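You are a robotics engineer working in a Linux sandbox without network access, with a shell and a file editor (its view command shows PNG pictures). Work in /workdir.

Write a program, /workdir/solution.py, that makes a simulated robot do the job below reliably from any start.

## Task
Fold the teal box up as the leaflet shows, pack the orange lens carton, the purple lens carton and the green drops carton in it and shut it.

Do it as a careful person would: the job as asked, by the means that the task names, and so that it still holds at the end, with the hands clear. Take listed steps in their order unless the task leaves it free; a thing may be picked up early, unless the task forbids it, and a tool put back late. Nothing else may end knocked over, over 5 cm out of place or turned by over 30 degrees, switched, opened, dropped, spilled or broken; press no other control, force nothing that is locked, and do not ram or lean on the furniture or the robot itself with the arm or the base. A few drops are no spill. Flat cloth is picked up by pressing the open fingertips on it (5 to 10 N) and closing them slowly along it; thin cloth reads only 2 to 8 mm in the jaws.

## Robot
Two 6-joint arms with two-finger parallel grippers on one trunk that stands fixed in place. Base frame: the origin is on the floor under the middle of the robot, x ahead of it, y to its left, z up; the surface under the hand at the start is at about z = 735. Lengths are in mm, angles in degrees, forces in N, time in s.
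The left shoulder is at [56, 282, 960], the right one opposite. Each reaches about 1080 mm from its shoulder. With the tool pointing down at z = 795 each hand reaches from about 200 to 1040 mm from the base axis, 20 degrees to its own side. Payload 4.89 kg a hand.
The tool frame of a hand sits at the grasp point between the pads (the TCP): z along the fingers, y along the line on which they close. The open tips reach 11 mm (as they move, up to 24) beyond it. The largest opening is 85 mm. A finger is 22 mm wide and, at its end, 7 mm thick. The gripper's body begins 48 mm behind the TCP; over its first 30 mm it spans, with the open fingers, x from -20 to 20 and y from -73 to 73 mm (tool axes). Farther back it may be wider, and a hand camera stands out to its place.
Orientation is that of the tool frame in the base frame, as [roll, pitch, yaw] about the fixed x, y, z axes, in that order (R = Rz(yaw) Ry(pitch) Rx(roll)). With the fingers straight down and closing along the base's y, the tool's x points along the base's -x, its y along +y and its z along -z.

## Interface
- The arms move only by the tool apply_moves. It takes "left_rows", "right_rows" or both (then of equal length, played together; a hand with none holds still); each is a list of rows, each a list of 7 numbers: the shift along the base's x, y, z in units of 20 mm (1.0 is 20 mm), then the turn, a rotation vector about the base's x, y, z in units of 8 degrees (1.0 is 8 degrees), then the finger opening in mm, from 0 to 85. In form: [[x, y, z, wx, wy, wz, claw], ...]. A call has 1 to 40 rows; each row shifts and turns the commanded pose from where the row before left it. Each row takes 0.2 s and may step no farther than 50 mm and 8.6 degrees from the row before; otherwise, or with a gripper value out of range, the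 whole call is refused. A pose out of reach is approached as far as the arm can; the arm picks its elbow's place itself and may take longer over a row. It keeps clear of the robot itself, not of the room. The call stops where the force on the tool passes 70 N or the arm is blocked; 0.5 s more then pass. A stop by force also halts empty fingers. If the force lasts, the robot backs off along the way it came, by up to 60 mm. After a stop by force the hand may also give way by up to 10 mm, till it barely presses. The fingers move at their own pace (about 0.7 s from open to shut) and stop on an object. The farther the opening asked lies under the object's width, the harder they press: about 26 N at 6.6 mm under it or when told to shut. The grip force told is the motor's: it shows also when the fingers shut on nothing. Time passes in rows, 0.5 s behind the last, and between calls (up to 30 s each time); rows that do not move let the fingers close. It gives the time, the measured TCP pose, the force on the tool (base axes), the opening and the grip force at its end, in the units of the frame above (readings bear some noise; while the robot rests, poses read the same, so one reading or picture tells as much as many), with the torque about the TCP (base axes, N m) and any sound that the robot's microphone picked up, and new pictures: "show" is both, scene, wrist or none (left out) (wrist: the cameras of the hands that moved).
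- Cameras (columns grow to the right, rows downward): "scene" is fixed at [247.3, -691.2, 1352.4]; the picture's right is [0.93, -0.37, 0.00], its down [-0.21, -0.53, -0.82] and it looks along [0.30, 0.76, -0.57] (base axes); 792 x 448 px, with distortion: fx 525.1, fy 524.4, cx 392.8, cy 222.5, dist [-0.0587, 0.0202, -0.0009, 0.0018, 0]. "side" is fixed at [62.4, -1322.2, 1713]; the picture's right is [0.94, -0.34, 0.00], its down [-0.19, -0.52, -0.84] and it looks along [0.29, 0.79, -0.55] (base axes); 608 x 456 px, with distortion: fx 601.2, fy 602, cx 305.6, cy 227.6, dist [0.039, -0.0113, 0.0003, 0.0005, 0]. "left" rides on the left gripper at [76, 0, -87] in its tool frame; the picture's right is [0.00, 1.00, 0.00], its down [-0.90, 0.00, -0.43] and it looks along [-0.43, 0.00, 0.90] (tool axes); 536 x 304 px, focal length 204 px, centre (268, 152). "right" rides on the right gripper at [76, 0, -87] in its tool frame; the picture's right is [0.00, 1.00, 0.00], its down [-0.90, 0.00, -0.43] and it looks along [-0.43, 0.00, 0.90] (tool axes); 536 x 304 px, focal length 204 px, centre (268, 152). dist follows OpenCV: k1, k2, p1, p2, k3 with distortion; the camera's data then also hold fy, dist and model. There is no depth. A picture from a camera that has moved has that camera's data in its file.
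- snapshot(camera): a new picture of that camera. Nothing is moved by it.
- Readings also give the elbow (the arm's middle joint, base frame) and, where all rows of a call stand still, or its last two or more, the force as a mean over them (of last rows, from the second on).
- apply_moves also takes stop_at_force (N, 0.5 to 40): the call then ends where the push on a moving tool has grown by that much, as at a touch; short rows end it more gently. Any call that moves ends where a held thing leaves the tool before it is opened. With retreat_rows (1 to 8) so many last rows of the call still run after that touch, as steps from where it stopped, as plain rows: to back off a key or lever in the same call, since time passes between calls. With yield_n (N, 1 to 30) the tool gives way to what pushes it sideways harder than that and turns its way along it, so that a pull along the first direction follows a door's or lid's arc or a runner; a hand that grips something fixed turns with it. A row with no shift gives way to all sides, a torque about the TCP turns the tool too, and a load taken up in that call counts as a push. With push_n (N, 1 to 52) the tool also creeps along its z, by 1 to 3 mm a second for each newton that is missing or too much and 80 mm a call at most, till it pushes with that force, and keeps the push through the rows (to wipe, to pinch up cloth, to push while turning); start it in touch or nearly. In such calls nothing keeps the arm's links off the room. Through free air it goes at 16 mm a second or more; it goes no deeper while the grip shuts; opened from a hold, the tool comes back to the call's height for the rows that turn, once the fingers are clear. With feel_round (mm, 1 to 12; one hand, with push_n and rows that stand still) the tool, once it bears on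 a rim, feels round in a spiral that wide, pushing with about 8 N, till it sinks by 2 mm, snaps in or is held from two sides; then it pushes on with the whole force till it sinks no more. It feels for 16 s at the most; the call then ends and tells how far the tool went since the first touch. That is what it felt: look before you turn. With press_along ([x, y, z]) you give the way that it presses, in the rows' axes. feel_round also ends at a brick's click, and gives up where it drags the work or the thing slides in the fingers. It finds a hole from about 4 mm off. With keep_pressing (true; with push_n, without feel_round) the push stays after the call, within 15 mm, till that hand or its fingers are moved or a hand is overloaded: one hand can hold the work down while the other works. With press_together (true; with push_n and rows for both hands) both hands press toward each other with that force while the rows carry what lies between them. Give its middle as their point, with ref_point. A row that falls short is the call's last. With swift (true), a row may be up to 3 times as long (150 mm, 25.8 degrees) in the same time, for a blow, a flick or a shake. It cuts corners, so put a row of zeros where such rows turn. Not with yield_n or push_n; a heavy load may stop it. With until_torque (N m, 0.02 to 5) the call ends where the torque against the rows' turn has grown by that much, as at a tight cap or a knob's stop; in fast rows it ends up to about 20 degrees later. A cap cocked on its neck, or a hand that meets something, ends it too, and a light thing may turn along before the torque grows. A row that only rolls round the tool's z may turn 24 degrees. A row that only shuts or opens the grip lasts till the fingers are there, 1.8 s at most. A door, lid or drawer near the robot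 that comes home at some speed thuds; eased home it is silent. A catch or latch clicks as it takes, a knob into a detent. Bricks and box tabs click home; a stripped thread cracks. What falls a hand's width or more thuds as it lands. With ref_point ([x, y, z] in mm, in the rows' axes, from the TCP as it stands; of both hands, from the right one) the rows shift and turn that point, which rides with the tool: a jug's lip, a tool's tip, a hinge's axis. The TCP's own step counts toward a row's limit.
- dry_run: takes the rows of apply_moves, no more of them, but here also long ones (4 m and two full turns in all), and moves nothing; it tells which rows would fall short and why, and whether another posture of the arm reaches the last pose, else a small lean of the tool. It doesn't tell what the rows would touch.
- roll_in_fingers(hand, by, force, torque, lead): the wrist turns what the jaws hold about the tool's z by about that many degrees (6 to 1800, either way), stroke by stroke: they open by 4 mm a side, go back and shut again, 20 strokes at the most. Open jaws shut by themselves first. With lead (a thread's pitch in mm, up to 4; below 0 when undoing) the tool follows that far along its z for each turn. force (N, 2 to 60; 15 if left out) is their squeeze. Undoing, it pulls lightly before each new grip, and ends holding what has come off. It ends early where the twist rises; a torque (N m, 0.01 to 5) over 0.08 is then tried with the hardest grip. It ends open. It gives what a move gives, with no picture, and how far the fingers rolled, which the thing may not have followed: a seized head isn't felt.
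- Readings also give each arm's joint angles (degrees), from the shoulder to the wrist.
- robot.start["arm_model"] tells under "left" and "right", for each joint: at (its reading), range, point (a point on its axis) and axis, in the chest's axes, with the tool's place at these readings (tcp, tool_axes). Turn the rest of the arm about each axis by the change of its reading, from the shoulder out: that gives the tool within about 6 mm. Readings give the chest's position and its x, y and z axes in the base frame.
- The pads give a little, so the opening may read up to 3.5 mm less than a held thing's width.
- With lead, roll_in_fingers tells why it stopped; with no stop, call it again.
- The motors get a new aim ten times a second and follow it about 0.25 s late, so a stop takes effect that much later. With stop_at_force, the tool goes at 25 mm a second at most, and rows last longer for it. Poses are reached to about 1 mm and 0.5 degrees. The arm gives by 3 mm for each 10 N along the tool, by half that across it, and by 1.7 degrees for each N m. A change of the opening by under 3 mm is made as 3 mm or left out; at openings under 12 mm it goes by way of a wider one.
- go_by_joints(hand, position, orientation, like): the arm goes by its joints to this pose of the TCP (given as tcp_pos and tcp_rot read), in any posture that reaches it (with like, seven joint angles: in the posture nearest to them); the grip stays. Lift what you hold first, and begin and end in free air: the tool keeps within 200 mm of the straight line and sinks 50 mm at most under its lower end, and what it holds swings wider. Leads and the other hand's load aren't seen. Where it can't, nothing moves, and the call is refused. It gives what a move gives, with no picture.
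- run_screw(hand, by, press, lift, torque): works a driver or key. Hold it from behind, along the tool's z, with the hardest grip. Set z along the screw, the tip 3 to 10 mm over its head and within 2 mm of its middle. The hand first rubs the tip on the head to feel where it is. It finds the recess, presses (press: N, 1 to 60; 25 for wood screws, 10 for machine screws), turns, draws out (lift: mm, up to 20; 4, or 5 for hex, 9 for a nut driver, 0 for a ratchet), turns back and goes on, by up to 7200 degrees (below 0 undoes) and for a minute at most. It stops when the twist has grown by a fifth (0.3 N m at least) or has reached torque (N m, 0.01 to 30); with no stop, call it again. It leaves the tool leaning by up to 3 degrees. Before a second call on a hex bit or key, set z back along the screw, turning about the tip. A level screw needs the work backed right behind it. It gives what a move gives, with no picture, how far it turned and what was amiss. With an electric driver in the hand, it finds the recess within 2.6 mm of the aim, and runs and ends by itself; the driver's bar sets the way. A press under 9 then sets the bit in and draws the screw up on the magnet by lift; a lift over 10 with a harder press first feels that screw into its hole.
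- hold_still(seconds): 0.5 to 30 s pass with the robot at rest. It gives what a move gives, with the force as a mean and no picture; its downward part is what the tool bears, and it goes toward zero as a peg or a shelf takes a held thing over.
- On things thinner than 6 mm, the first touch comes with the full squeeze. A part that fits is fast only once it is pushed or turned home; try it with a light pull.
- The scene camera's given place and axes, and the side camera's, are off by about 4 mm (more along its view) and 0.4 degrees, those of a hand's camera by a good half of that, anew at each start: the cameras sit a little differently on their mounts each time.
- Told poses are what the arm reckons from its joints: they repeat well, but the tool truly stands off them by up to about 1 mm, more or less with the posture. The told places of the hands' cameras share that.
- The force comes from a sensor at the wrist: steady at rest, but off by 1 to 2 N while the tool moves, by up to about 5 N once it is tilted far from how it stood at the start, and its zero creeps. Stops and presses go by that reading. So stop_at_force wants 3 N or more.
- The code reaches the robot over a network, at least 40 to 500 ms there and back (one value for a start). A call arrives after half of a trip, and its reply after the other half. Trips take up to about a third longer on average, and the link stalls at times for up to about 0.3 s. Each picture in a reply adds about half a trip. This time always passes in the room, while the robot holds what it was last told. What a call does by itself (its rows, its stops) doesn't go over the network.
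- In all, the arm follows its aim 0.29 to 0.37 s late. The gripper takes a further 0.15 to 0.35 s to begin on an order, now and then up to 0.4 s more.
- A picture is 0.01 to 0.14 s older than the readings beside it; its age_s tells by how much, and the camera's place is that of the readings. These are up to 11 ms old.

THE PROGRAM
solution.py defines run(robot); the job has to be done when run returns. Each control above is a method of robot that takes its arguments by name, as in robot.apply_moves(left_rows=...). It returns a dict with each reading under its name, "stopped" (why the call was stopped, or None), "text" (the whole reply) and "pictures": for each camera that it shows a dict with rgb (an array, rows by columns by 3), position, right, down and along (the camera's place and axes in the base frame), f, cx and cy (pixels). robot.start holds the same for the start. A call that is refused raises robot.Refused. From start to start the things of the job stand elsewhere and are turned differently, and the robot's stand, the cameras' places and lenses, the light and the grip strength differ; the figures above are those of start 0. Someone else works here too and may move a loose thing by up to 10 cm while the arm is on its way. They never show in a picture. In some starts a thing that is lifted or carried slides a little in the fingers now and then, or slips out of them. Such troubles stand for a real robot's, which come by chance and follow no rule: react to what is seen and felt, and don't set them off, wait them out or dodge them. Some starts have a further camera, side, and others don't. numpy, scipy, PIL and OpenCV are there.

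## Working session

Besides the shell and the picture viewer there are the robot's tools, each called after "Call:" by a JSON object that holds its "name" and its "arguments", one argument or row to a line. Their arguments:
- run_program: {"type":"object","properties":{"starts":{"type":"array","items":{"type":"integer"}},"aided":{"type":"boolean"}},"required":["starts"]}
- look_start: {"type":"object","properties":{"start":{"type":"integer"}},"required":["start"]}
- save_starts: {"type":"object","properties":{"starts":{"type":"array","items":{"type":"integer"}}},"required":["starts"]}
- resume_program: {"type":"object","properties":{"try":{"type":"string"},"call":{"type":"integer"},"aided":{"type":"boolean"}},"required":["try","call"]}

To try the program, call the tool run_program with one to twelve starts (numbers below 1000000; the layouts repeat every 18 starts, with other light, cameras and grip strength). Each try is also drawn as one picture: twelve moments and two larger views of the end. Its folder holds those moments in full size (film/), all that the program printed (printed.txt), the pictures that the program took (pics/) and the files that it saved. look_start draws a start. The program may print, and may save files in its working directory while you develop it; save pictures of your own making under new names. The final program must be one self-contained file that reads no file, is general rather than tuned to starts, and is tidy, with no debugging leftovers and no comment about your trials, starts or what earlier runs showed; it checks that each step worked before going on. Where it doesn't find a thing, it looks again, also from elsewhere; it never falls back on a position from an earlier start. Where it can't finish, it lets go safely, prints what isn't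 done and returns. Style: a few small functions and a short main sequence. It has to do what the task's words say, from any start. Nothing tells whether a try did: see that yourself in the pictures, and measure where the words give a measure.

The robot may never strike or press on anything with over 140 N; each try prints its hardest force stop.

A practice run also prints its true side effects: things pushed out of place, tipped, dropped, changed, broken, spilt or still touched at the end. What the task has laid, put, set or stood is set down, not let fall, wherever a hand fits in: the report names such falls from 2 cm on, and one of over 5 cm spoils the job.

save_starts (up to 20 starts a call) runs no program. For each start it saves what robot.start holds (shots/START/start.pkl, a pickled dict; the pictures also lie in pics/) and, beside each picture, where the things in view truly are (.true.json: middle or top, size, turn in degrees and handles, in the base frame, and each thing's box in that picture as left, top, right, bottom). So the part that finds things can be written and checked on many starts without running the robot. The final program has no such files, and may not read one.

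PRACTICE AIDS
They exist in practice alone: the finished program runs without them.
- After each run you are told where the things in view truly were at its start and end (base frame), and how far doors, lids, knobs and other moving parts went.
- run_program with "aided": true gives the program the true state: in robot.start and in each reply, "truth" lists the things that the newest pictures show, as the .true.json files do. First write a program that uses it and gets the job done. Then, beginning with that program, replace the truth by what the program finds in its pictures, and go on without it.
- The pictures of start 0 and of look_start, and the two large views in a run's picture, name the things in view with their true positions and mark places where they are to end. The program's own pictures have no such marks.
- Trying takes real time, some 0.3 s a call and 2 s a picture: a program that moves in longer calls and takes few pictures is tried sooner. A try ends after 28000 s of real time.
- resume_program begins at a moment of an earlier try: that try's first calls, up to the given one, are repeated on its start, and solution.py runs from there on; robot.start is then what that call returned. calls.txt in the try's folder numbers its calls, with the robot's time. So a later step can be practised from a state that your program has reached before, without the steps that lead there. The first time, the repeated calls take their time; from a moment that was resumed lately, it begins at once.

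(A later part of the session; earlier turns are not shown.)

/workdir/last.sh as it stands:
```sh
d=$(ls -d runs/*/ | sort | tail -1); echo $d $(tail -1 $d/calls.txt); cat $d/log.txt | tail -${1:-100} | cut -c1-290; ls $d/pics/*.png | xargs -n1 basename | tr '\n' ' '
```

```bash
cd /workdir; bash last.sh 400 2>/dev/null | sed 's/ o\[5.*//' | grep -v "travel<\|lift_off<\|withdraw" | cut -c1-220
```

```text
runs/041_start2/ 515 1312.3 s apply_moves
===== 4 lift the front wall state 212
216 t532 touch<pin:619 l[ 0.1 49.4  6.3] F[ 1.3 -0.6 -0.4] g0.0/26 e9.6 TOUCH
217 t534 press<pin:621 l[ 0.1 49.5  6.1] F[-6.1 -1.2 39.8] g0.0/26 e0.6 
219 SNAP right [467.0, -21.0, 736.0] 0.0 LBE=-2 LFE=88 LS=84 RBE=-8 RFE=88 RS=85
      fit_box [466.8 -20.4   0. ] q0.93  1.2s
221 t544 touch<lift_edge:746 r[  -0.5 -175.3    3. ] F[0.1 0.6 1.3] g50.3 e5.8 TOUCH
          > [467.0, -21.0, 736.0] 0.0 LBE=-2 LFE=88 LS=84 RBE=-8 RFE=88 RS=85
222 t546 lift_edge:747 r[   1.1 -167.4    2.8] F[ 1.9 -3.2  0.6] g50.8 e2.4 
          > [467.0, -21.0, 736.0] 0.0 LBE=-2 LFE=88 LS=84 RBE=-8 RFE=88 RS=85
223 t550 lift_edge:750 r[   1.2 -169.3   34. ] F[ -3.2 -13.5   4.4] g52.4/8 e3.1 
          > [468.0, -20.0, 736.0] 0.0 IW=8 LBE=-2 LFE=88 LS=84 RBE=-8 RFE=88 RS=85 WT=8
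224 t556 lift_front:824 r[   0.6 -157.2   98.5] F[-0.2  1.7  0.6] g50.3 e8.6 
          > [469.0, -18.0, 736.0] 0.0 FW=21 IW=21 LBE=-2 LFE=88 LS=84 RBE=-8 RFE=88 RS=85
226 SNAP right [469.0, -18.0, 736.0] 0.0 FW=21 IW=21 LBE=-2 LFE=88 LS=84 RBE=-8 RFE=88 RS=85
      fit_box [468.6 -18.    0. ] q0.81 front=33.2 2.5s
===== 5 lock state 226
228 t573 roll_front:845 r[ -20.  -115.2   84.4] F[-0.8  0.5  1.3] g49.1 e0.3 
229 t577 roll_front:846 r[-19.6 -63.6  56.1] F[-1.9 -0.2  4.1] g50.3 e1.0 
230 t581 roll_front:849 r[-19.6 -69.   31.1] F[-1.1 -1.2 17.6] g29.2/6 e7.3 
231 t583 roll_front:850 r[-19.3 -69.2  11.9] F[-0.4 -2.8 13.6] g29.9/5 e4.8 
232 t584 roll_front:851 r[-20.  -73.5  10. ] F[-1.3  1.3  5.1] g23.1 e5.5 LEFT
233 t587 roll_front:851 r[-19.9 -78.3   6.4] F[-1.3  2.9  2.6] g11.2/4 e1.1 
235 t591 lock_front:862 l[ 49.7 -76.6  76.1] F[ 2.7 -0.6 -1. ] g0.0/26 e0.6 
236 t592 touch<lock_front:863 l[ 50.1 -76.8  63.4] F[ 2.5 -0.3 -0.8] g0.0/26 e13.5 TOUCH
237 t594 press<lock_front:864 l[ 50.2 -77.   60.8] F[3.  0.4 1.7] g0.0/26 e2.9 LEFT heard: click, click
238 t595 press<lock_front:864 l[ 50.4 -77.3  60.3] F[-2.2  1.6 21.4] g0.0/26 e3.4 
239 t599 lock_front:865 r[-19.7 -79.   76.5] F[0.3 0.9 0.3] g24.0 e1.6 
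241 t602 lock_front:867 l[ 50.2 103.  126. ] F[ 2.6 -0.3 -0.7] g0.0/26 e0.1 
243 SNAP right [472.0, -19.0, 736.0] -1.0 FW=90 IW=86 LBE=-2 LFE=90 RBE=-8 RFE=90 RS=90 WT=93
===== 6 fold in the back ears state 243
246 t616 touch<pin:619 r[ -0.4 -78.9  57.5] F[-0.8  2.1  2.6] g0.0/28 e7.6 TOUCH
247 t618 press<pin:621 r[ -0.1 -78.5  56.1] F[-5.6  1.7 26.2] g0.0/28 e1.6 
249 SNAP left [472.0, -19.0, 737.0] -1.0 FW=90 IW=86 LBE=-2 LFE=90 LS=90 RBE=-8 RFE=90 RS=90 WT=93
      fit_box [470.9 -19.1  -1.1] q0.86  1.5s
251 t626 touch<swing_ear:794 l[ 80.7 123.2  24.7] F[-1.   0.9 -0.2] g36.0 e0.7 
252 t628 swing_ear:795 l[ 76.9 123.3  24.4] F[ 3.5  1.1 -0.3] g3.2/30 e0.7 
253 t633 swing_ear:801 l[54.9 39.6 24.1] F[-1.1 -2.9 -0.6] g2.7/30 e1.1 
254 wait l[54.9 39.7 24.2] F[-0.7 -1.6 -0.8] g2.7/30 e1.1 | r[  0.1 -77.1  56.3] F[-4.   3.2 25.8] g0.0/28 e1.8
255 t641 swing_ear:803 l[32.1 79.3 24. ] F[-1.7 -2.  -0.1] g2.7/30 e0.3 
256 t643 swing_ear:805 l[32.5 79.7 80.4] F[-0.2  0.3 -0.5] g20.1 e0.6 
258 t650 touch<swing_ear:794 l[-79.9 122.9  24.4] F[-0.3  1.3  0.4] g36.0 e0.8 
259 t651 swing_ear:795 l[-76.2 122.7  24.4] F[-2.6 -0.6  0.4] g2.7/29 e0.8 
260 t656 swing_ear:801 l[-53.5  38.9  23.6] F[ 2.5 -7.5  0.2] g3.2/30 e2.5 
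261 wait l[-53.5  39.2  23.7] F[ 2.7 -6.5  0. ] g3.2/30 e2.3 | r[  0.5 -76.7  56. ] F[-2.9  4.3 25.1] g0.0/28 e2.4
262 t664 swing_ear:803 l[-30.7  78.6  24.4] F[ 2.9 -0.6  1. ] g2.7/29 e2.0 
263 t666 swing_ear:805 l[-32.2  79.2  80.1] F[-0.5  0.8 -0.2] g20.1 e0.2 
===== 7 fold one wing of the lid state 263
267 t679 touch<pin:619 r[-29.8 215.5   5.4] F[-1.1  2.   3.5] g0.0/28 e8.8 TOUCH
268 t681 press<pin:621 r[-29.9 215.2   4.7] F[-7.7 -0.8 39.9] g0.0/28 e1.2 
270 SNAP left [473.0, -18.0, 737.0] 0.0 IW=86 LBE=89 LFE=90 LS=90 RBE=88 RS=90
      fit_box [471.2 -18.   -0.7] q0.99  1.3s
272 t689 touch<lift_edge:746 l[ 99.2 230.1   2.2] F[-0.1  0.4  1.4] g50.3 e5.0 TOUCH
273 t690 lift_edge:747 l[ 91.2 230.2   3.1] F[9.5 1.6 0.4] g51.7/4 e3.3 
274 t693 lift_edge:750 l[ 88.7 230.5  16.6] F[10.3  0.1 -1. ] g51.7/5 e3.1 
275 t696 fold_over:766 l[ 54.5 230.4  45.4] F[6.  2.5 8.1] g51.2/3 e5.4 
276 t698 fold_over:768 l[ 42.6 229.8  32.8] F[5.1 1.8 3.1] g51.2 e3.1 
277 t701 fold_over:769 l[ 33.2 229.3  12.5] F[3.9 0.2 2. ] g14.5 e3.6 
278 wait l[ 33.1 229.3  12.3] F[3.5 0.7 1.7] g14.5 e3.8 | r[-28.3 214.4   4.7] F[-5.4  2.1 39.7] g0.0/28 e1.1
279 t709 fold_over:775 l[ 58.1 229.2  32. ] F[0.5 0.3 0.2] g13.9 e5.6 
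280 t712 fold_over:776 l[ 71.  229.3 101.9] F[-0.4 -0.4 -0.8] g13.9 e5.3 
282 SNAP left [473.0, -18.0, 737.0] 0.0 IW=87 LBE=89 LFE=90 LS=90 RBE=88 RLW=100 RS=90
      fit_box [471.2 -18.3  -0.8] q0.89 ('wing', 1)=102.9 1.4s
===== 8 fold the other wing of the lid state 282
286 t724 touch<pin:619 r[ 31.1 215.5   5.6] F[-1.2  2.   3.8] g0.0/28 e9.1 TOUCH
287 t726 press<pin:621 r[ 30.9 215.4   4.8] F[-8.  -1.8 40.7] g0.0/28 e1.2 
289 SNAP left [473.0, -18.0, 737.0] 0.0 IW=87 LBE=89 LS=90 RBE=88 RFE=90 RLW=100 RS=90
      fit_box [472.8 -18.9  -0.4] q0.98  1.4s
291 t735 touch<lift_edge:746 l[-99.2 230.    2.4] F[-0.4  0.7  0.1] g50.3 e5.2 TOUCH
292 t736 lift_edge:747 l[-90.6 230.3   2.5] F[-7.9  0.6  2.2] g51.7/4 e2.5 
293 t738 lift_edge:750 l[-88.3 230.4  14.2] F[-9.2  0.7 -3. ] g51.7/4 e3.2 
294 t741 fold_over:766 l[-52.1 230.8  45.2] F[-6.  -0.1 12.5] g51.7/4 e4.1 
295 t743 fold_over:768 l[-43.2 230.4  32.8] F[-4.7  0.2  3.5] g51.2 e3.3 
296 t747 fold_over:769 l[-34.8 229.8  13.2] F[-2.9 -0.8  6.3] g16.0/6 e2.6 
297 wait l[-34.7 229.8  12.9] F[-2.3 -0.4  5.9] g15.6/6 e2.9 | r[ 32.4 216.2   4.6] F[-2.7  0.5 40. ] g0.0/27 e1.8
298 t754 fold_over:775 l[-49.1 230.2  29.8] F[ 0.4  1.5 -0.1] g14.5 e13.6 LEFT
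299 t755 fold_over:775 l[-61.2 229.3  36.9] F[ 0.9  0.3 -0.8] g13.9 e0.3 
300 t757 fold_over:776 l[-73.5 229.8 107.1] F[ 0.4  0.6 -0.9] g13.9 e0.5 
302 SNAP left [474.0, -18.0, 737.0] -1.0 IW=87 LBE=89 LLW=94 LS=90 RBE=88 RFE=90 RLW=100 RS=90
      fit_box [473.5 -17.9  -0.7] q0.98 ('wing', -1)=96.1 1.6s
===== 9 fold the lid's flap state 302
306 t770 touch<pin:619 r[  0.4 180.2   5.4] F[-0.6  2.4  3. ] g0.0/28 e8.7 TOUCH
307 t772 press<pin:621 r[  0.3 180.1   4.8] F[-7.3 -1.2 41.4] g0.0/28 e0.9 
309 SNAP left [473.0, -18.0, 736.0] -1.0 IW=87 LBE=89 LLW=94 LS=90 RBE=88 RLW=100 RS=90 WT=92
      fit_box [472.3 -18.2  -0.7] q0.99  1.9s
311 t782 touch<lift_edge:746 l[ -0.2 315.5   2.8] F[ 0.6  0.2 -0.8] g50.3 e5.6 TOUCH
312 t784 lift_edge:747 l[  0.6 306.3   2.6] F[0.1 9.3 0.3] g51.7/4 e2.8 
313 t786 lift_edge:750 l[  0.3 303.8  16.1] F[-0.  10.2 -0.9] g51.7/5 e2.6 
314 t789 fold_over:766 l[  0.5 268.9  45.2] F[-4.8  5.2 13.4] g51.7/4 e4.1 
315 t791 fold_over:768 l[  0.5 258.   32.4] F[0.6 2.9 1.9] g50.8 e3.9 
316 t794 fold_over:769 l[  0.7 275.1  32.8] F[-2.2  2.   1.5] g13.9 e4.0 
317 wait l[  0.8 275.2  32.8] F[-1.7  1.8  1.5] g13.9 e4.0 | r[  1.7 180.7   4.8] F[-4.1 -1.7 39.1] g0.0/28 e0.8
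318 t803 fold_over:775 l[  0.8 275.2  32.8] F[-1.7  1.6  1.8] g13.9 e4.2 
319 t804 fold_over:776 l[  0.5 286.9 102.1] F[-1.4 -0.4 -1.4] g13.6 e4.9 
321 SNAP left [473.0, -18.0, 737.0] -1.0 IW=87 LBE=88 LLW=94 LS=90 LF=56 RBE=88 RLW=100 RS=90 WT=92
      fit_box [472.5 -17.6  -0.8] q0.99 flap=57.3 1.3s
===== 10 raise the back wall state 321
325 t822 touch<pin:619 r[-10.7 -20.4   6.7] F[-1.3  1.4  3.1] g0.0/25 e10.1 TOUCH
326 t824 press<pin:621 r[-10.  -19.5   5.9] F[-6.4 -0.2 25.3] g0.0/25 e1.3 
328 SNAP left [474.0, -18.0, 736.0] -1.0 FW=90 IW=87 LBE=88 LFE=90 LS=90 LF=56 RBE=88 RFE=90 RS=90 WT=92
      fit_box [472.7 -17.   -0.8] q0.99  1.6s
330 t837 raise_back:896 l[ 71.7 221.6  21.2] F[ 0.4 -0.9 -0.3] g36.4 e0.9 
331 t839 grip<raise_back:897 l[ 72.7 220.1  21. ] F[ 1.5 -1.1 -0.9] g2.7/30 e0.5 
332 t844 raise_back:899 l[ 72.5  67.1 141.5] F[ 1.6  2.4 -6.7] g3.2/30 e1.2 
333 wait l[ 72.3  67.  141.6] F[ 0.8  1.7 -7. ] g3.2/30 e1.2 | r[ -9.3 -19.8   6.4] F[-2.1  1.7 24.4] g0.0/25 e1.9
334 t852 raise_back:901 l[ 72.1 174.8 107.3] F[ 0.2 -3.7 -3.9] g2.7/30 e0.9 
335 t855 raise_back:902 l[ 72.1 191.1 194.7] F[ 1.1  0.4 -0.9] g29.9 e0.6 
339 SNAP right [474.0, -17.0, 736.0] 0.0 BW=39 FW=90 IW=87 LBE=89 LFE=90 LLW=94 LS=90 RBE=88 RFE=90 RS=90 WT=92
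      fit_box [473.8 -17.8  -0.6] q0.69 back=42.3 2.2s
===== 11 pack the green drops carton state 339
342 SNAP right [474.0, -17.0, 736.0] 0.0 BW=39 FW=90 IW=87 LBE=89 LFE=90 LLW=94 LS=90 RBE=88 RFE=90 RS=90 WT=92
      fit_box [473.8 -17.7  -0.6] q0.75  2.0s
345 SNAP right [474.0, -17.0, 736.0] 0.0 FW=90 IW=87 LFE=90 LLW=94 LID=-3 LF=56 RBE=88 RFE=90 RS=90 WT=92
      carton g [ 735.  -268.9  270. ] 0.80
346 t879 pick:654 r[ 263.3 -248.1   35.1] F[0.7 0.5 1.6] g54.4 e0.5 
347 t881 touch<pick:655 r[ 263.4 -248.1    6.4] F[0.2 0.7 2. ] g54.4 e0.6 
348 t883 grip<pick:656 r[ 263.4 -248.2    3.5] F[0.1 0.4 2. ] g35.5/10 e0.5 
350 SNAP right [474.0, -17.0, 736.0] 0.0 BW=39 FW=90 IW=87 LBE=89 LLW=94 LS=90 LID=-3 RBE=88 RLW=91 RS=90 WT=92
      carton g [474.2  35.3 179.4] 0.89
351 t890 carry:671 r[ 0.1 51.9 75.5] F[-0.   0.1  1.1] g35.5/10 e0.2 
352 t893 touch<carry:672 r[ 0.6 52.3  6.3] F[-0.1  0.2  2. ] g35.5/10 e0.7 TOUCH
353 t895 grip<carry:673 r[ 0.6 52.3  7. ] F[ 0.3 -0.1  1.9] g41.1 e0.0 
354 t897 carry:674 r[ 0.2 51.8 77.3] F[0.1 0.7 1.1] g41.1 e0.7 
357 SNAP right [475.0, -17.0, 736.0] 0.0 BW=39 FW=90 IW=87 LBE=89 LFE=90 LS=90 LID=-3 RBE=88 RFE=90 RS=90 WT=92
      carton g [473.4  35.4 179.3] 0.79
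===== 12 pack the orange lens carton state 357
360 SNAP right [475.0, -17.0, 736.0] 0.0 BW=39 FW=90 IW=87 LBE=89 LFE=90 LLW=94 LS=90 RBE=88 RFE=90 RS=90 WT=92
      fit_box [474.1 -17.4  -0.5] q0.75  2.1s
363 SNAP right [475.0, -17.0, 736.0] 0.0 FW=90 IW=87 LFE=90 LLW=94 LS=90 LID=-3 LF=56 RFE=90 RLW=91 RS=90 WT=92
      carton o [ 544.7 -389.    89.8] 0.91
364 t916 pick:654 r[  74.1 -370.8   35. ] F[0.4 0.8 1.7] g62.4 e0.2 
365 t918 touch<pick:655 r[  74.1 -370.7    5.9] F[0.1 0.6 2. ] g62.4 e0.3 
366 t920 grip<pick:656 r[  74.1 -370.7    2.1] F[0.1 0.3 1.7] g43.5/10 e0.3 
368 SNAP right [475.0, -17.0, 736.0] 0.0 BW=39 FW=90 IW=87 LBE=89 LFE=90 LLW=94 LS=90 RBE=88 RFE=90 RS=90 WT=92 o[462, -35, 818]89 p[401, -396, 744]90 g[474, 35, 747]180
      carton o [461.8 -32.9  89.2] 0.86
369 t925 carry:671 r[-11.8 -18.6  75.1] F[-0.3  0.2  1. ] g43.5/10 e0.4 
370 t929 touch<carry:672 r[-12.  -18.9   5.4] F[0.1 0.1 1.7] g43.5/10 e0.8 TOUCH
371 t931 grip<carry:673 r[-12.  -18.9   6.3] F[-0.1  0.4  1.9] g48.8 e0.0 
372 t933 carry:674 r[-11.6 -18.3  76.1] F[-0.1  0.1  1.2] g48.8 e0.7 
374 t940 pack:932 r[ -8.4 -16.9  69.3] F[-0.2  0.3  1.3] g0.0/28 e0.8 
377 SNAP right [474.0, -17.0, 736.0] 0.0 BW=39 FW=90 IW=87 LBE=89 LFE=90 LS=90 LID=-2 RBE=88 RFE=90 RS=90 WT=92 o[428, -38, 747]91 p[401, -396, 744]90 g[474, 35, 747]180
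      carton o [427.1 -37.4  90.7] 0.86
===== 13 pack the purple lens carton state 377
380 SNAP right [474.0, -17.0, 736.0] 0.0 BW=39 FW=90 IW=87 LBE=89 LFE=90 LLW=94 LS=90 RBE=88 RFE=90 RS=90 WT=92 o[428, -38, 747]91 p[401, -396, 744]90 g[474, 35, 747]180
      fit_box [473.9 -17.5  -0.6] q0.73  1.7s
383 SNAP right [474.0, -17.0, 736.0] 0.0 FW=90 IW=87 LFE=90 LLW=94 LS=90 LID=-2 LF=56 RFE=90 RLW=91 RS=90 WT=92 o[428, -38, 747]91 p[401, -396, 744]90 g[474, 35, 747]180
      carton p [ 400.  -395.1   89.8] 0.94
384 t956 pick:654 r[ -70.  -378.6   35.5] F[ 0.1 -0.2  1.7] g62.4 e0.6 
385 t958 touch<pick:655 r[ -69.4 -377.8    5.9] F[0.1 0.3 1.6] g62.4 e1.0 
386 t960 grip<pick:656 r[ -69.3 -377.8    2.1] F[0.1 0.3 1.4] g43.5/10 e1.1 
388 SNAP right [474.0, -17.0, 736.0] 0.0 BW=39 FW=90 IW=87 LBE=89 LFE=90 LS=90 RBE=88 RFE=90 RLW=91 RS=90 WT=92 o[428, -38, 747]91 p[492, -36, 818]89 g[474, 35, 747]180
      carton p [491.8 -33.9  89.1] 0.89
389 t965 carry:671 r[ 17.  -17.2  75.2] F[-0.1 -0.   1.1] g43.5/10 e0.7 
390 t968 touch<carry:672 r[ 17.1 -17.7   5.2] F[-0.1 -0.1  2.3] g43.5/10 e0.9 
391 t970 grip<carry:673 r[ 17.  -17.7   6. ] F[0.1 0.  1.7] g48.8 e1.0 
392 t972 carry:674 r[ 16.8 -17.7  76.5] F[-0.2  0.6  0.8] g48.8 e0.5 
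395 SNAP right [474.0, -17.0, 736.0] 0.0 BW=39 FW=90 IW=87 LBE=89 LFE=90 LS=90 LID=-2 RBE=88 RFE=90 RS=90 WT=92 o[428, -38, 747]91 p[491, -36, 747]89 g[474, 35, 747]180
      carton p [489.9 -35.9  89.5] 0.87
===== 14 shut the lid state 395
397 SNAP right [474.0, -17.0, 736.0] 0.0 BW=39 FW=90 IW=87 LBE=89 LFE=90 LLW=94 LS=90 RBE=88 RFE=90 RS=90 WT=92 o[428, -38, 747]91 p[491, -36, 747]89 g[474, 35, 747]180
      fit_box [473.6 -17.6  -0.6] q0.71  1.8s
399 t987 touch<pin:619 r[  0.4 -76.3  59.2] F[-1.6  1.9  3.2] g0.0/28 e9.3 TOUCH
400 t989 press<pin:621 r[  0.3 -76.4  57.5] F[-5.1  2.2 24. ] g0.0/28 e2.0 
402 t996 shut:962 l[ -0.3  84.1 183.4] F[ 2.1 -0.8 -0.9] g0.0/27 e0.5 
403 t1000 shut:963 l[-0.3 13.1 93. ] F[1.  0.9 0.9] g0.0/28 e0.6 
404 t1004 shut:964 l[-0.3 50.6 73.6] F[1.3 0.8 1.2] g85.2 e0.4 
406 t1007 shut:966 r[   0.2 -124.7   95. ] F[-1.7  2.3  1.7] g0.0/28 e0.4 
407 t1008 shut:967 l[-0.1 47.3 64.3] F[0.8 0.3 1. ] g85.2 e0.2 
408 t1012 shut:968 r[  0.  -64.5  79.8] F[-0.5 -1.4  2.6] g0.0/28 e0.4 
409 t1014 shut:970 l[ 0.2 47.2 52.5] F[2.  1.  4.4] g85.7 e1.5 | r[  0.1 -71.4  64. ] F[-1.6  2.3  1.8] g0.0/28 e0.7 
410 t1016 shut:971 r[  -0.5 -111.2   79.2] F[-1.8  2.   2. ] g0.0/28 e1.1 
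411 t1018 shut:972 l[ 0.8 46.8 49.1] F[-5.8  3.8 34. ] g85.7 e13.2 
412 t1020 shut:973 l[  0.3  77.  135.4] F[ 1.6  0.1 -0.5] g85.2 e0.5 
415 SNAP left [475.0, -14.0, 736.0] -1.0 BW=87 IW=87 LBE=89 LLW=95 LS=90 LID=82 LF=93 RBE=89 RLW=91 RS=90 WT=92 o[429, -35, 747]90 p[491, -34, 747]89 g[474, 38, 747]179
      fit_box [474.4 -14.1  -0.6] q0.84 lid=80.5 2.1s
### Could not shut the lid: the lid did not stay shut
421 SNAP right [475.0, -14.0, 736.0] -1.0 FW=90 IW=87 LFE=90 LLW=95 LS=90 LID=82 LF=93 RFE=90 RLW=91 RS=90 WT=92 o[429, -35, 747]90 p[491, -34, 747]89 g[474, 38, 747]179
      fit_box [474.1 -13.5  -0.7] q0.64  1.8s
423 t1055 touch<pin:619 r[  0.2 -76.8  59.2] F[-1.7  3.   3.3] g0.0/25 e9.2 TOUCH
424 t1057 press<pin:621 r[ -0.  -77.   57.1] F[-4.9  2.2 25.5] g0.0/25 e2.4 
426 t1064 shut:962 l[  0.7  84.5 183.5] F[ 1.4 -0.9 -2. ] g0.0/21 e0.8 
427 t1068 shut:963 l[ 0.6 12.6 92.4] F[ 1.1  0.3 -0.5] g0.0/21 e0.6 
428 t1072 shut:964 l[ 0.2 50.9 73.2] F[1.3 0.2 0.3] g85.2 e0.4 
430 t1075 shut:966 r[   0.4 -124.7   95. ] F[-1.7  2.7  1.4] g0.0/25 e0.5 
431 t1076 shut:967 l[ 0.6 47.3 64.1] F[0.1 0.5 0.1] g84.8 e0.6 
432 t1080 shut:968 r[  0.6 -65.9  80.7] F[-1.6 -5.1  3.9] g0.0/26 e2.1 
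433 t1082 shut:970 l[ 0.5 47.2 51.8] F[ 1.5 -0.2  2.4] g85.2 e1.0 | r[  0.5 -71.5  64.1] F[-2.   2.6  2.5] g0.0/26 e0.7 
434 t1084 shut:971 r[   0.2 -111.6   78.7] F[-1.8  2.7  1.5] g0.0/26 e0.4 
435 t1087 shut:972 l[ 0.8 47.1 49.1] F[-5.2  2.9 35. ] g85.7 e13.2 
436 t1089 shut:973 l[  1.   76.9 135.5] F[ 1.4  0.5 -0.3] g85.2 e1.0 
439 SNAP left [476.0, -10.0, 736.0] -1.0 BW=87 IW=87 LBE=89 LLW=96 LS=90 LID=82 LF=93 RBE=89 RLW=91 RS=90 WT=92 o[430, -30, 747]90 p[492, -29, 747]89 g[475, 43, 747]179
      fit_box [475.2  -8.9  -0.5] q0.85 lid=79.3 1.8s
### Could not shut the lid: the lid did not stay shut
445 SNAP right [476.0, -10.0, 736.0] -1.0 FW=90 IW=87 LFE=90 LLW=96 LS=90 LID=82 LF=93 RFE=90 RLW=91 RS=90 WT=92 o[430, -30, 747]90 p[492, -29, 747]89 g[475, 43, 747]179
      fit_box [475.2  -8.7  -0.6] q0.65  2.0s
447 t1124 touch<pin:619 r[  0.2 -77.2  59.3] F[-1.1  3.   3.1] g0.0/27 e9.3 TOUCH
448 t1126 press<pin:621 r[  0.2 -77.5  57.2] F[-5.   1.9 25.3] g0.0/27 e2.5 
450 t1133 shut:962 l[ -0.5  85.5 183.1] F[ 2.1 -1.  -1. ] g0.0/26 e1.3 
451 t1137 shut:963 l[-0.1 14.1 92.6] F[1.1 1.  0.2] g0.0/25 e1.4 
452 t1141 shut:964 l[-0.3 51.1 73.4] F[ 2.   0.3 -0.8] g84.8 e0.6 
454 t1144 shut:966 r[  -0.4 -124.7   95.4] F[-1.8  2.8  1.7] g0.0/28 e0.7 
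455 t1145 shut:967 l[-0.  48.3 64.6] F[ 1.6 -0.3 -0.3] g84.8 e1.2 
456 t1149 shut:968 r[  0.5 -65.9  80.6] F[-2.  -3.3  3.6] g0.0/27 e2.0 
457 t1151 shut:970 l[-0.4 48.1 51.5] F[ 0.6 -0.5  1.8] g85.2 e1.3 | r[ -0.3 -71.7  64.2] F[-1.3  2.7  2.2] g0.0/27 e0.6 
458 t1153 shut:971 r[   0.3 -111.6   80. ] F[-1.8  3.1  2.2] g0.0/27 e1.2 
459 t1155 shut:972 l[-0.3 47.4 48.6] F[-5.1  1.7 34.3] g85.7/3 e12.7 
460 t1157 shut:973 l[  0.2  78.  135.4] F[ 1.7  1.  -1.7] g84.8 e1.5 
463 SNAP left [477.0, -4.0, 736.0] -1.0 BW=87 IW=87 LBE=89 LLW=96 LS=90 LID=82 LF=93 RBE=89 RLW=91 RS=90 WT=92 o[431, -25, 747]90 p[493, -23, 747]89 g[476, 49, 747]179
      fit_box [475.8  -3.6  -0.5] q0.83 lid=79.8 2.7s
### Could not shut the lid: the lid did not stay shut
469 SNAP right [477.0, -4.0, 736.0] -1.0 FW=90 IW=87 LFE=90 LLW=96 LS=90 LID=82 LF=93 RFE=90 RLW=91 RS=90 WT=92 o[431, -25, 747]90 p[493, -23, 747]89 g[476, 49, 747]179
      fit_box [476.5  -2.8  -0.5] q0.62  1.6s
471 t1192 touch<pin:619 r[ -0.  -76.5  59.4] F[-1.9  3.9  3. ] g0.0/23 e9.4 TOUCH
472 t1194 press<pin:621 r[  0.3 -76.5  57. ] F[-5.7  2.6 25.4] g0.0/23 e2.6 
474 t1201 shut:962 l[  0.6  84.2 182.8] F[ 2.2 -1.1 -0.6] g0.0/28 e0.7 
475 t1205 shut:963 l[ 0.2 13.  92.2] F[ 1.6  0.6 -0.3] g0.0/28 e0.7 
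476 t1209 shut:964 l[ 0.4 50.9 73.2] F[ 0.9 -0.4 -0.2] g85.2 e0.5 
478 t1212 shut:966 r[  -0.1 -125.6   95.7] F[-1.9  2.8  1. ] g0.0/23 e0.9 
479 t1213 shut:967 l[ 0.5 47.3 63.4] F[1.1 0.5 0.4] g85.2 e1.2 
480 t1217 shut:968 r[  0.1 -66.5  80.6] F[-1.3 -2.6  3.7] g0.0/24 e2.5 
481 t1219 shut:970 l[ 0.6 47.1 51.4] F[ 1.1 -0.2  2.8] g85.2 e0.8 | r[ -0.1 -72.   64.6] F[-2.2  2.8  2.1] g0.0/23 e0.8 
482 t1221 shut:971 r[  -0.2 -112.7   79.1] F[-1.6  3.5  1.6] g0.0/23 e0.9 
483 t1224 shut:972 l[ 1.2 46.6 48.4] F[-5.6  2.8 36.3] g85.7 e12.6 
484 t1225 shut:973 l[  0.7  77.2 134.8] F[ 0.8  0.4 -0.9] g85.2 e1.3 
487 SNAP left [478.0, 1.0, 736.0] 0.0 BW=87 IW=87 LBE=89 LLW=96 LS=89 LID=82 LF=93 RBE=89 RLW=91 RS=90 WT=92 o[432, -20, 747]90 p[494, -19, 747]89 g[477, 53, 747]179
      fit_box [477.2   1.7  -0.3] q0.83 lid=79.2 1.5s
### Could not shut the lid: the lid did not stay shut
493 SNAP right [478.0, 1.0, 736.0] 0.0 FW=90 IW=87 LFE=90 LLW=96 LS=89 LID=82 LF=93 RFE=90 RLW=91 RS=90 WT=92 o[432, -20, 747]90 p[494, -19, 747]89 g[477, 53, 747]179
      fit_box [477.    1.3  -0.5] q0.62  1.8s
495 t1260 touch<pin:619 r[  0.2 -76.5  59.3] F[-1.6  2.9  2.6] g0.0/28 e9.4 TOUCH
496 t1262 press<pin:621 r[  0.5 -76.6  57.3] F[-5.3  1.8 23.6] g0.0/28 e2.3 
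498 t1268 shut:962 l[ -0.3  84.4 183.4] F[ 2.5 -0.2 -1.2] g0.0/28 e0.5 
499 t1272 shut:963 l[-0.2 12.8 93.5] F[ 1.6  1.  -0.4] g0.0/28 e0.8 
500 t1276 shut:964 l[-0.  51.  74.1] F[1.2 0.1 0.4] g84.8 e0.9 
502 t1279 shut:966 r[  -0.1 -125.7   95.1] F[-1.6  3.   1.6] g0.0/28 e0.8 
503 t1280 shut:967 l[ 0.4 47.5 64.9] F[1.6 0.8 0.8] g84.8 e0.7 
504 t1284 shut:968 r[ -0.  -66.1  81. ] F[-2.1 -3.5  2.8] g0.0/28 e2.3 
505 t1286 shut:970 l[ 0.1 47.6 51.5] F[1.1 0.8 2.2] g85.2 e0.9 | r[ -0.2 -72.4  64.4] F[-1.7  2.9  2.1] g0.0/28 e0.8 
506 t1288 shut:971 r[  -0.7 -112.4   79.4] F[-1.9  3.5  1.5] g0.0/28 e1.1 
507 t1291 shut:972 l[ 0.3 47.1 48.6] F[-4.8  2.9 31.2] g85.7 e12.7 
508 t1292 shut:973 l[ -0.1  77.  136.4] F[ 2.  -0.4 -0.8] g84.8 e1.0 
511 SNAP left [478.0, 5.0, 736.0] 0.0 BW=87 IW=87 LBE=89 LLW=96 LS=89 LID=82 LF=93 RBE=89 RLW=91 RS=89 WT=92 o[433, -16, 747]89 p[495, -15, 747]89 g[478, 57, 747]179
      fit_box [477.6   4.9  -0.3] q0.92 lid=79.8 1.6s
### Could not shut the lid: the lid did not stay shut
### Not done: shut the lid
263_right.png 265_right.png 265_scene.png 266_right.png 266_scene.png 267_right.png 267_scene.png 268_right.png 268_scene.png 270_right.png 288_right.png 295_left.png 317_left.png 330_left.png 338_left.png 351_left.png 3
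```

View /workdir/runs/041_start2/film.png

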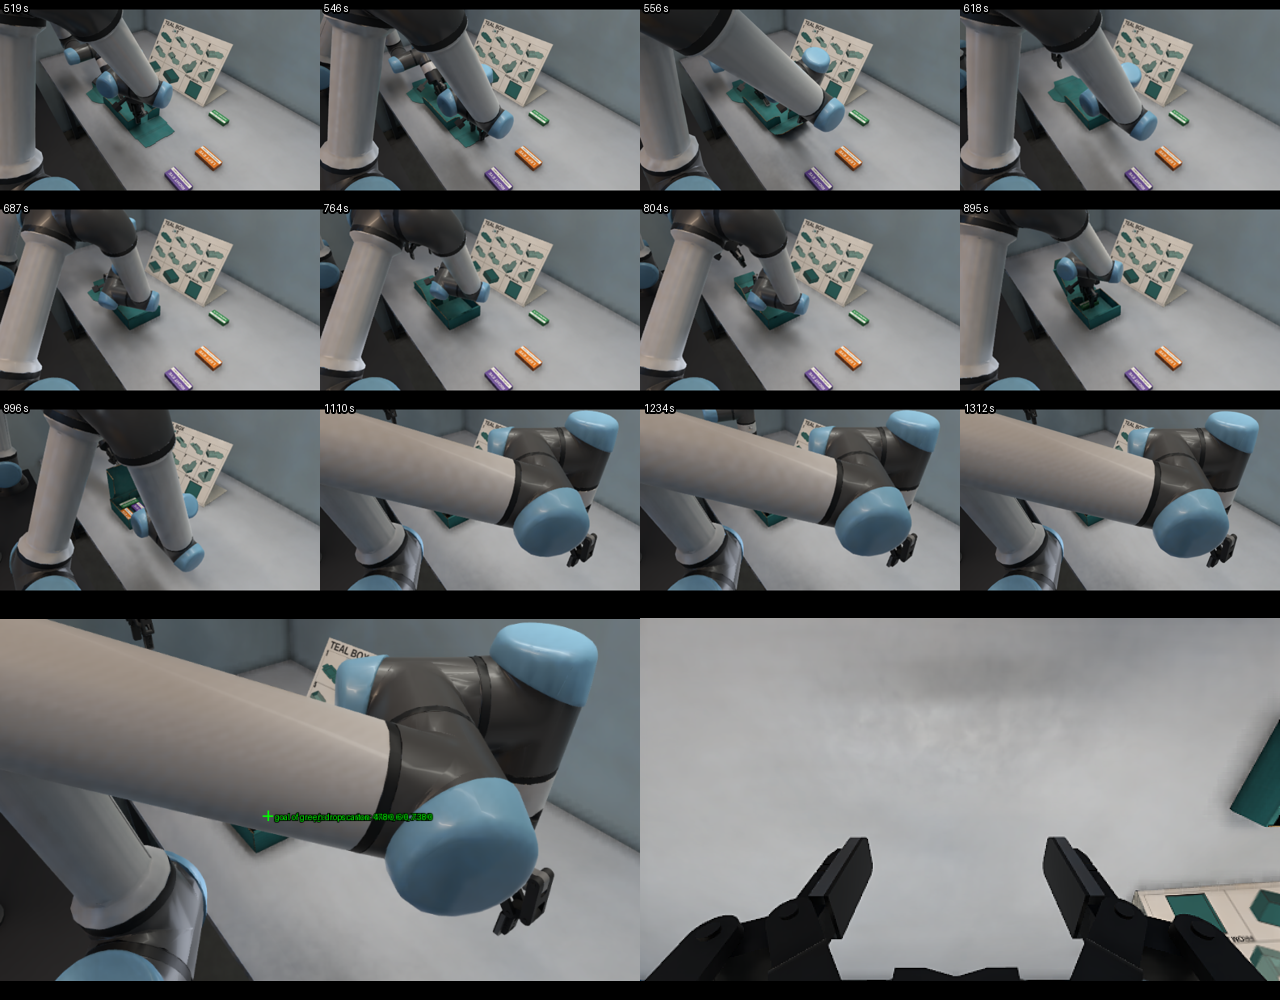

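```bash
cd /workdir; grep -n "drag\|pin:" runs/036_start2/log.txt runs/036_start17/log.txt | cut -c1-330 | head -40; grep -n "start 2" -A0 runs/036_start2/printed.txt; cat runs/036_start2/printed.txt
```

```text
runs/036_start2/log.txt:68:53 t121 travel<pin:618 r[ -0.6 -30.8  69.9] F[-1.2  0.4  0.2] g0.0/28 e0.9 
runs/036_start2/log.txt:69:54 t125 touch<pin:619 r[  0.1 -30.    3.8] F[-0.7  0.9  2.9] g0.0/28 e7.2 TOUCH
runs/036_start2/log.txt:70:55 t127 press<pin:621 r[  0.2 -30.1   3.1] F[-3.1 -0.3 11.9] g0.0/28 e0.8 
runs/036_start2/log.txt:71:56 t129 travel<pin:618 l[ -0.3 214.9  70.4] F[ 0.7 -0.  -0.1] g0.0/28 e0.6 
runs/036_start2/log.txt:72:57 t133 touch<pin:619 l[ -0.7 215.4   4.3] F[1.4 0.1 1.8] g0.0/28 e7.7 TOUCH
runs/036_start2/log.txt:73:58 t135 press<pin:621 l[ -0.4 215.5   3.4] F[-3.   1.4 12.2] g0.0/28 e1.0 
runs/036_start2/log.txt:74:59 t137 drag:634 l[  4.2 159.8   4. ] F[ 0.7 -0.8  3.2] g0.0 e117.0 | r[  4.3 -84.9   4.3] F[-0.7  0.9  0.9] g0.0/29 e117.6 stopped in row 8 (left hand): the force on the tool passed its limit at 70 N (the readings are from after the stop); the commanded pose is now the measured one
runs/036_start2/log.txt:95:77 t179 travel<pin:618 r[ -0.5 -30.   70.3] F[-0.6  0.8  0.7] g0.0/27 e0.6 
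runs/036_start2/log.txt:96:78 t183 touch<pin:619 r[  0.5 -29.3   4.2] F[0.4 1.3 2.3] g0.0/27 e7.7 TOUCH
runs/036_start2/log.txt:97:79 t185 press<pin:621 r[  0.5 -29.4   3.5] F[-2.3  0.9 10.8] g0.0/27 e0.7 
runs/036_start2/log.txt:98:80 t188 travel<pin:618 l[  0.3 214.6  70.3] F[ 0.9  0.9 -0.4] g0.0/28 e0.7 
runs/036_start2/log.txt:99:81 t191 touch<pin:619 l[  0.4 215.2   4.3] F[1.4 0.8 0.6] g0.0/28 e7.7 TOUCH
runs/036_start2/log.txt:100:82 t193 press<pin:621 l[  0.5 215.3   3.2] F[-0.9 -0.7 12.2] g0.0/28 e1.1 
runs/036_start2/log.txt:101:83 t195 drag:634 l[  3.3 138.5   4.1] F[-0.4 -2.8  4.9] g0.0 e55.2 | r[   1.5 -105.4    4.3] F[-0.3  1.8  1.5] g0.0/28 e55.6 stopped in row 10 (left hand): the force on the tool passed its limit at 70 N (the readings are from after the stop); the commanded pose is now the measured one
runs/036_start2/log.txt:122:101 t238 travel<pin:618 r[ -0.5 -29.9  69.3] F[-0.8  1.1  0.1] g0.0/26 e0.8 
runs/036_start2/log.txt:123:102 t241 touch<pin:619 r[  0.2 -29.7   4. ] F[0.1 1.9 1.9] g0.0/26 e7.4 TOUCH
runs/036_start2/log.txt:124:103 t243 press<pin:621 r[ -0.  -29.4   3.2] F[-2.2  0.6 11.2] g0.0/26 e0.8 
runs/036_start2/log.txt:125:104 t246 travel<pin:618 l[  0.  214.5  70.1] F[0.2 0.8 0.1] g0.0/28 e0.6 
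runs/036_start2/log.txt:126:105 t250 touch<pin:619 l[  0.4 215.5   4.1] F[0.9 1.2 1.4] g0.0/28 e7.5 TOUCH
runs/036_start2/log.txt:127:106 t252 press<pin:621 l[  0.1 215.4   3.3] F[-1.3  0.5 12. ] g0.0/28 e0.9 
runs/036_start2/log.txt:128:107 t254 drag:634 l[ -1.3 165.    4.5] F[ 0.6 -0.4  1. ] g0.0 e20.2 | r[ -2.6 -81.4   4. ] F[-0.8  1.9  2.1] g0.0/26 e18.9 stopped in row 7 (left hand): the force on the tool passed its limit at 70 N (the readings are from after the stop); the commanded pose is now the measured one
runs/036_start2/log.txt:149:125 t294 travel<pin:618 r[ -0.4 -29.9  69.3] F[-1.2  1.3  0.8] g0.0/28 e0.9 
runs/036_start2/log.txt:150:126 t297 touch<pin:619 r[  0.3 -29.8   3.9] F[-0.8  1.6  3.2] g0.0/28 e7.3 TOUCH
runs/036_start2/log.txt:151:127 t299 press<pin:621 r[  0.5 -29.6   3.3] F[-2.5  1.6 11.9] g0.0/28 e0.6 
runs/036_start2/log.txt:152:128 t302 travel<pin:618 l[ -0.8 214.6  70.1] F[ 0.5  0.7 -1.2] g0.0/25 e0.9 
runs/036_start2/log.txt:153:129 t306 touch<pin:619 l[  0.7 215.6   4.3] F[0.6 1.5 1.6] g0.0/25 e7.8 TOUCH
runs/036_start2/log.txt:154:130 t308 press<pin:621 l[  1.  215.9   3.2] F[-1.5  0.3 11.4] g0.0/25 e1.2 
runs/036_start2/log.txt:155:131 t309 drag:634 l[ -3.8 187.6   3.2] F[ 0.9  5.9 12.6] g0.0/24 e2.8 | r[ -3.7 -58.5   3.4] F[-0.6  6.1 11.4] g0.0/28 e2.1 
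runs/036_start2/log.txt:184:156 t375 travel<pin:618 l[-29.8   0.4  69.8] F[ 1.2 -0.4 -0.7] g0.0/26 e0.5 
runs/036_start2/log.txt:185:157 t379 touch<pin:619 l[-29.3  -0.1   5.9] F[ 1.1 -1.2 -0.5] g0.0/27 e9.3 TOUCH
runs/036_start2/log.txt:186:158 t380 press<pin:621 l[-29.5   0.2   5.1] F[-5.1  0.4 37.9] g0.0/26 e1.1 
runs/036_start2/log.txt:205:174 t420 lift_off<pin:618 l[-30.1   0.2  20.3] F[ 1.4 -0.8 -1.2] g0.0/26 e15.6 
runs/036_start2/log.txt:206:175 t422 travel<pin:618 l[30.3  0.  70.2] F[ 0.4 -1.4 -0.4] g0.0/26 e0.3 
runs/036_start2/log.txt:207:176 t425 touch<pin:619 l[30.1 -0.1  5.9] F[ 2.  -0.1  0.2] g0.0/27 e9.3 TOUCH
runs/036_start2/log.txt:208:177 t427 press<pin:621 l[30.  -0.2  5.2] F[-7.4 -0.6 39.6] g0.0/26 e1.0 
runs/036_start17/log.txt:68:53 t138 travel<pin:618 l[ -0.2 -29.5  70.2] F[-1.1  0.4  0.9] g0.0/30 e0.7 
runs/036_start17/log.txt:69:54 t142 touch<pin:619 l[  0.  -30.2   4.3] F[-0.6  0.3  3.1] g0.0/30 e7.7 TOUCH
runs/036_start17/log.txt:70:55 t144 press<pin:621 l[  0.1 -30.    3.6] F[ 1.2 -0.  11.1] g0.0/30 e0.7 
runs/036_start17/log.txt:71:56 t148 travel<pin:618 r[ -0.2 215.   69.2] F[ 0.3  0.8 -0.1] g0.0/21 e0.8 
runs/036_start17/log.txt:72:57 t152 touch<pin:619 r[ -0.8 215.3   4.4] F[-0.2  0.4  0.9] g0.0/20 e7.9 TOUCH
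Could not make room for the box: stopped in row 8 (left hand): the force on the tool passed its limit at 70 N (the readings are from after the stop); the comman
Could not make room for the box: stopped in row 10 (left hand): the force on the tool passed its limit at 70 N (the readings are from after the stop); the comma
Could not make room for the box: stopped in row 7 (left hand): the force on the tool passed its limit at 70 N (the readings are from after the stop); the comman
```

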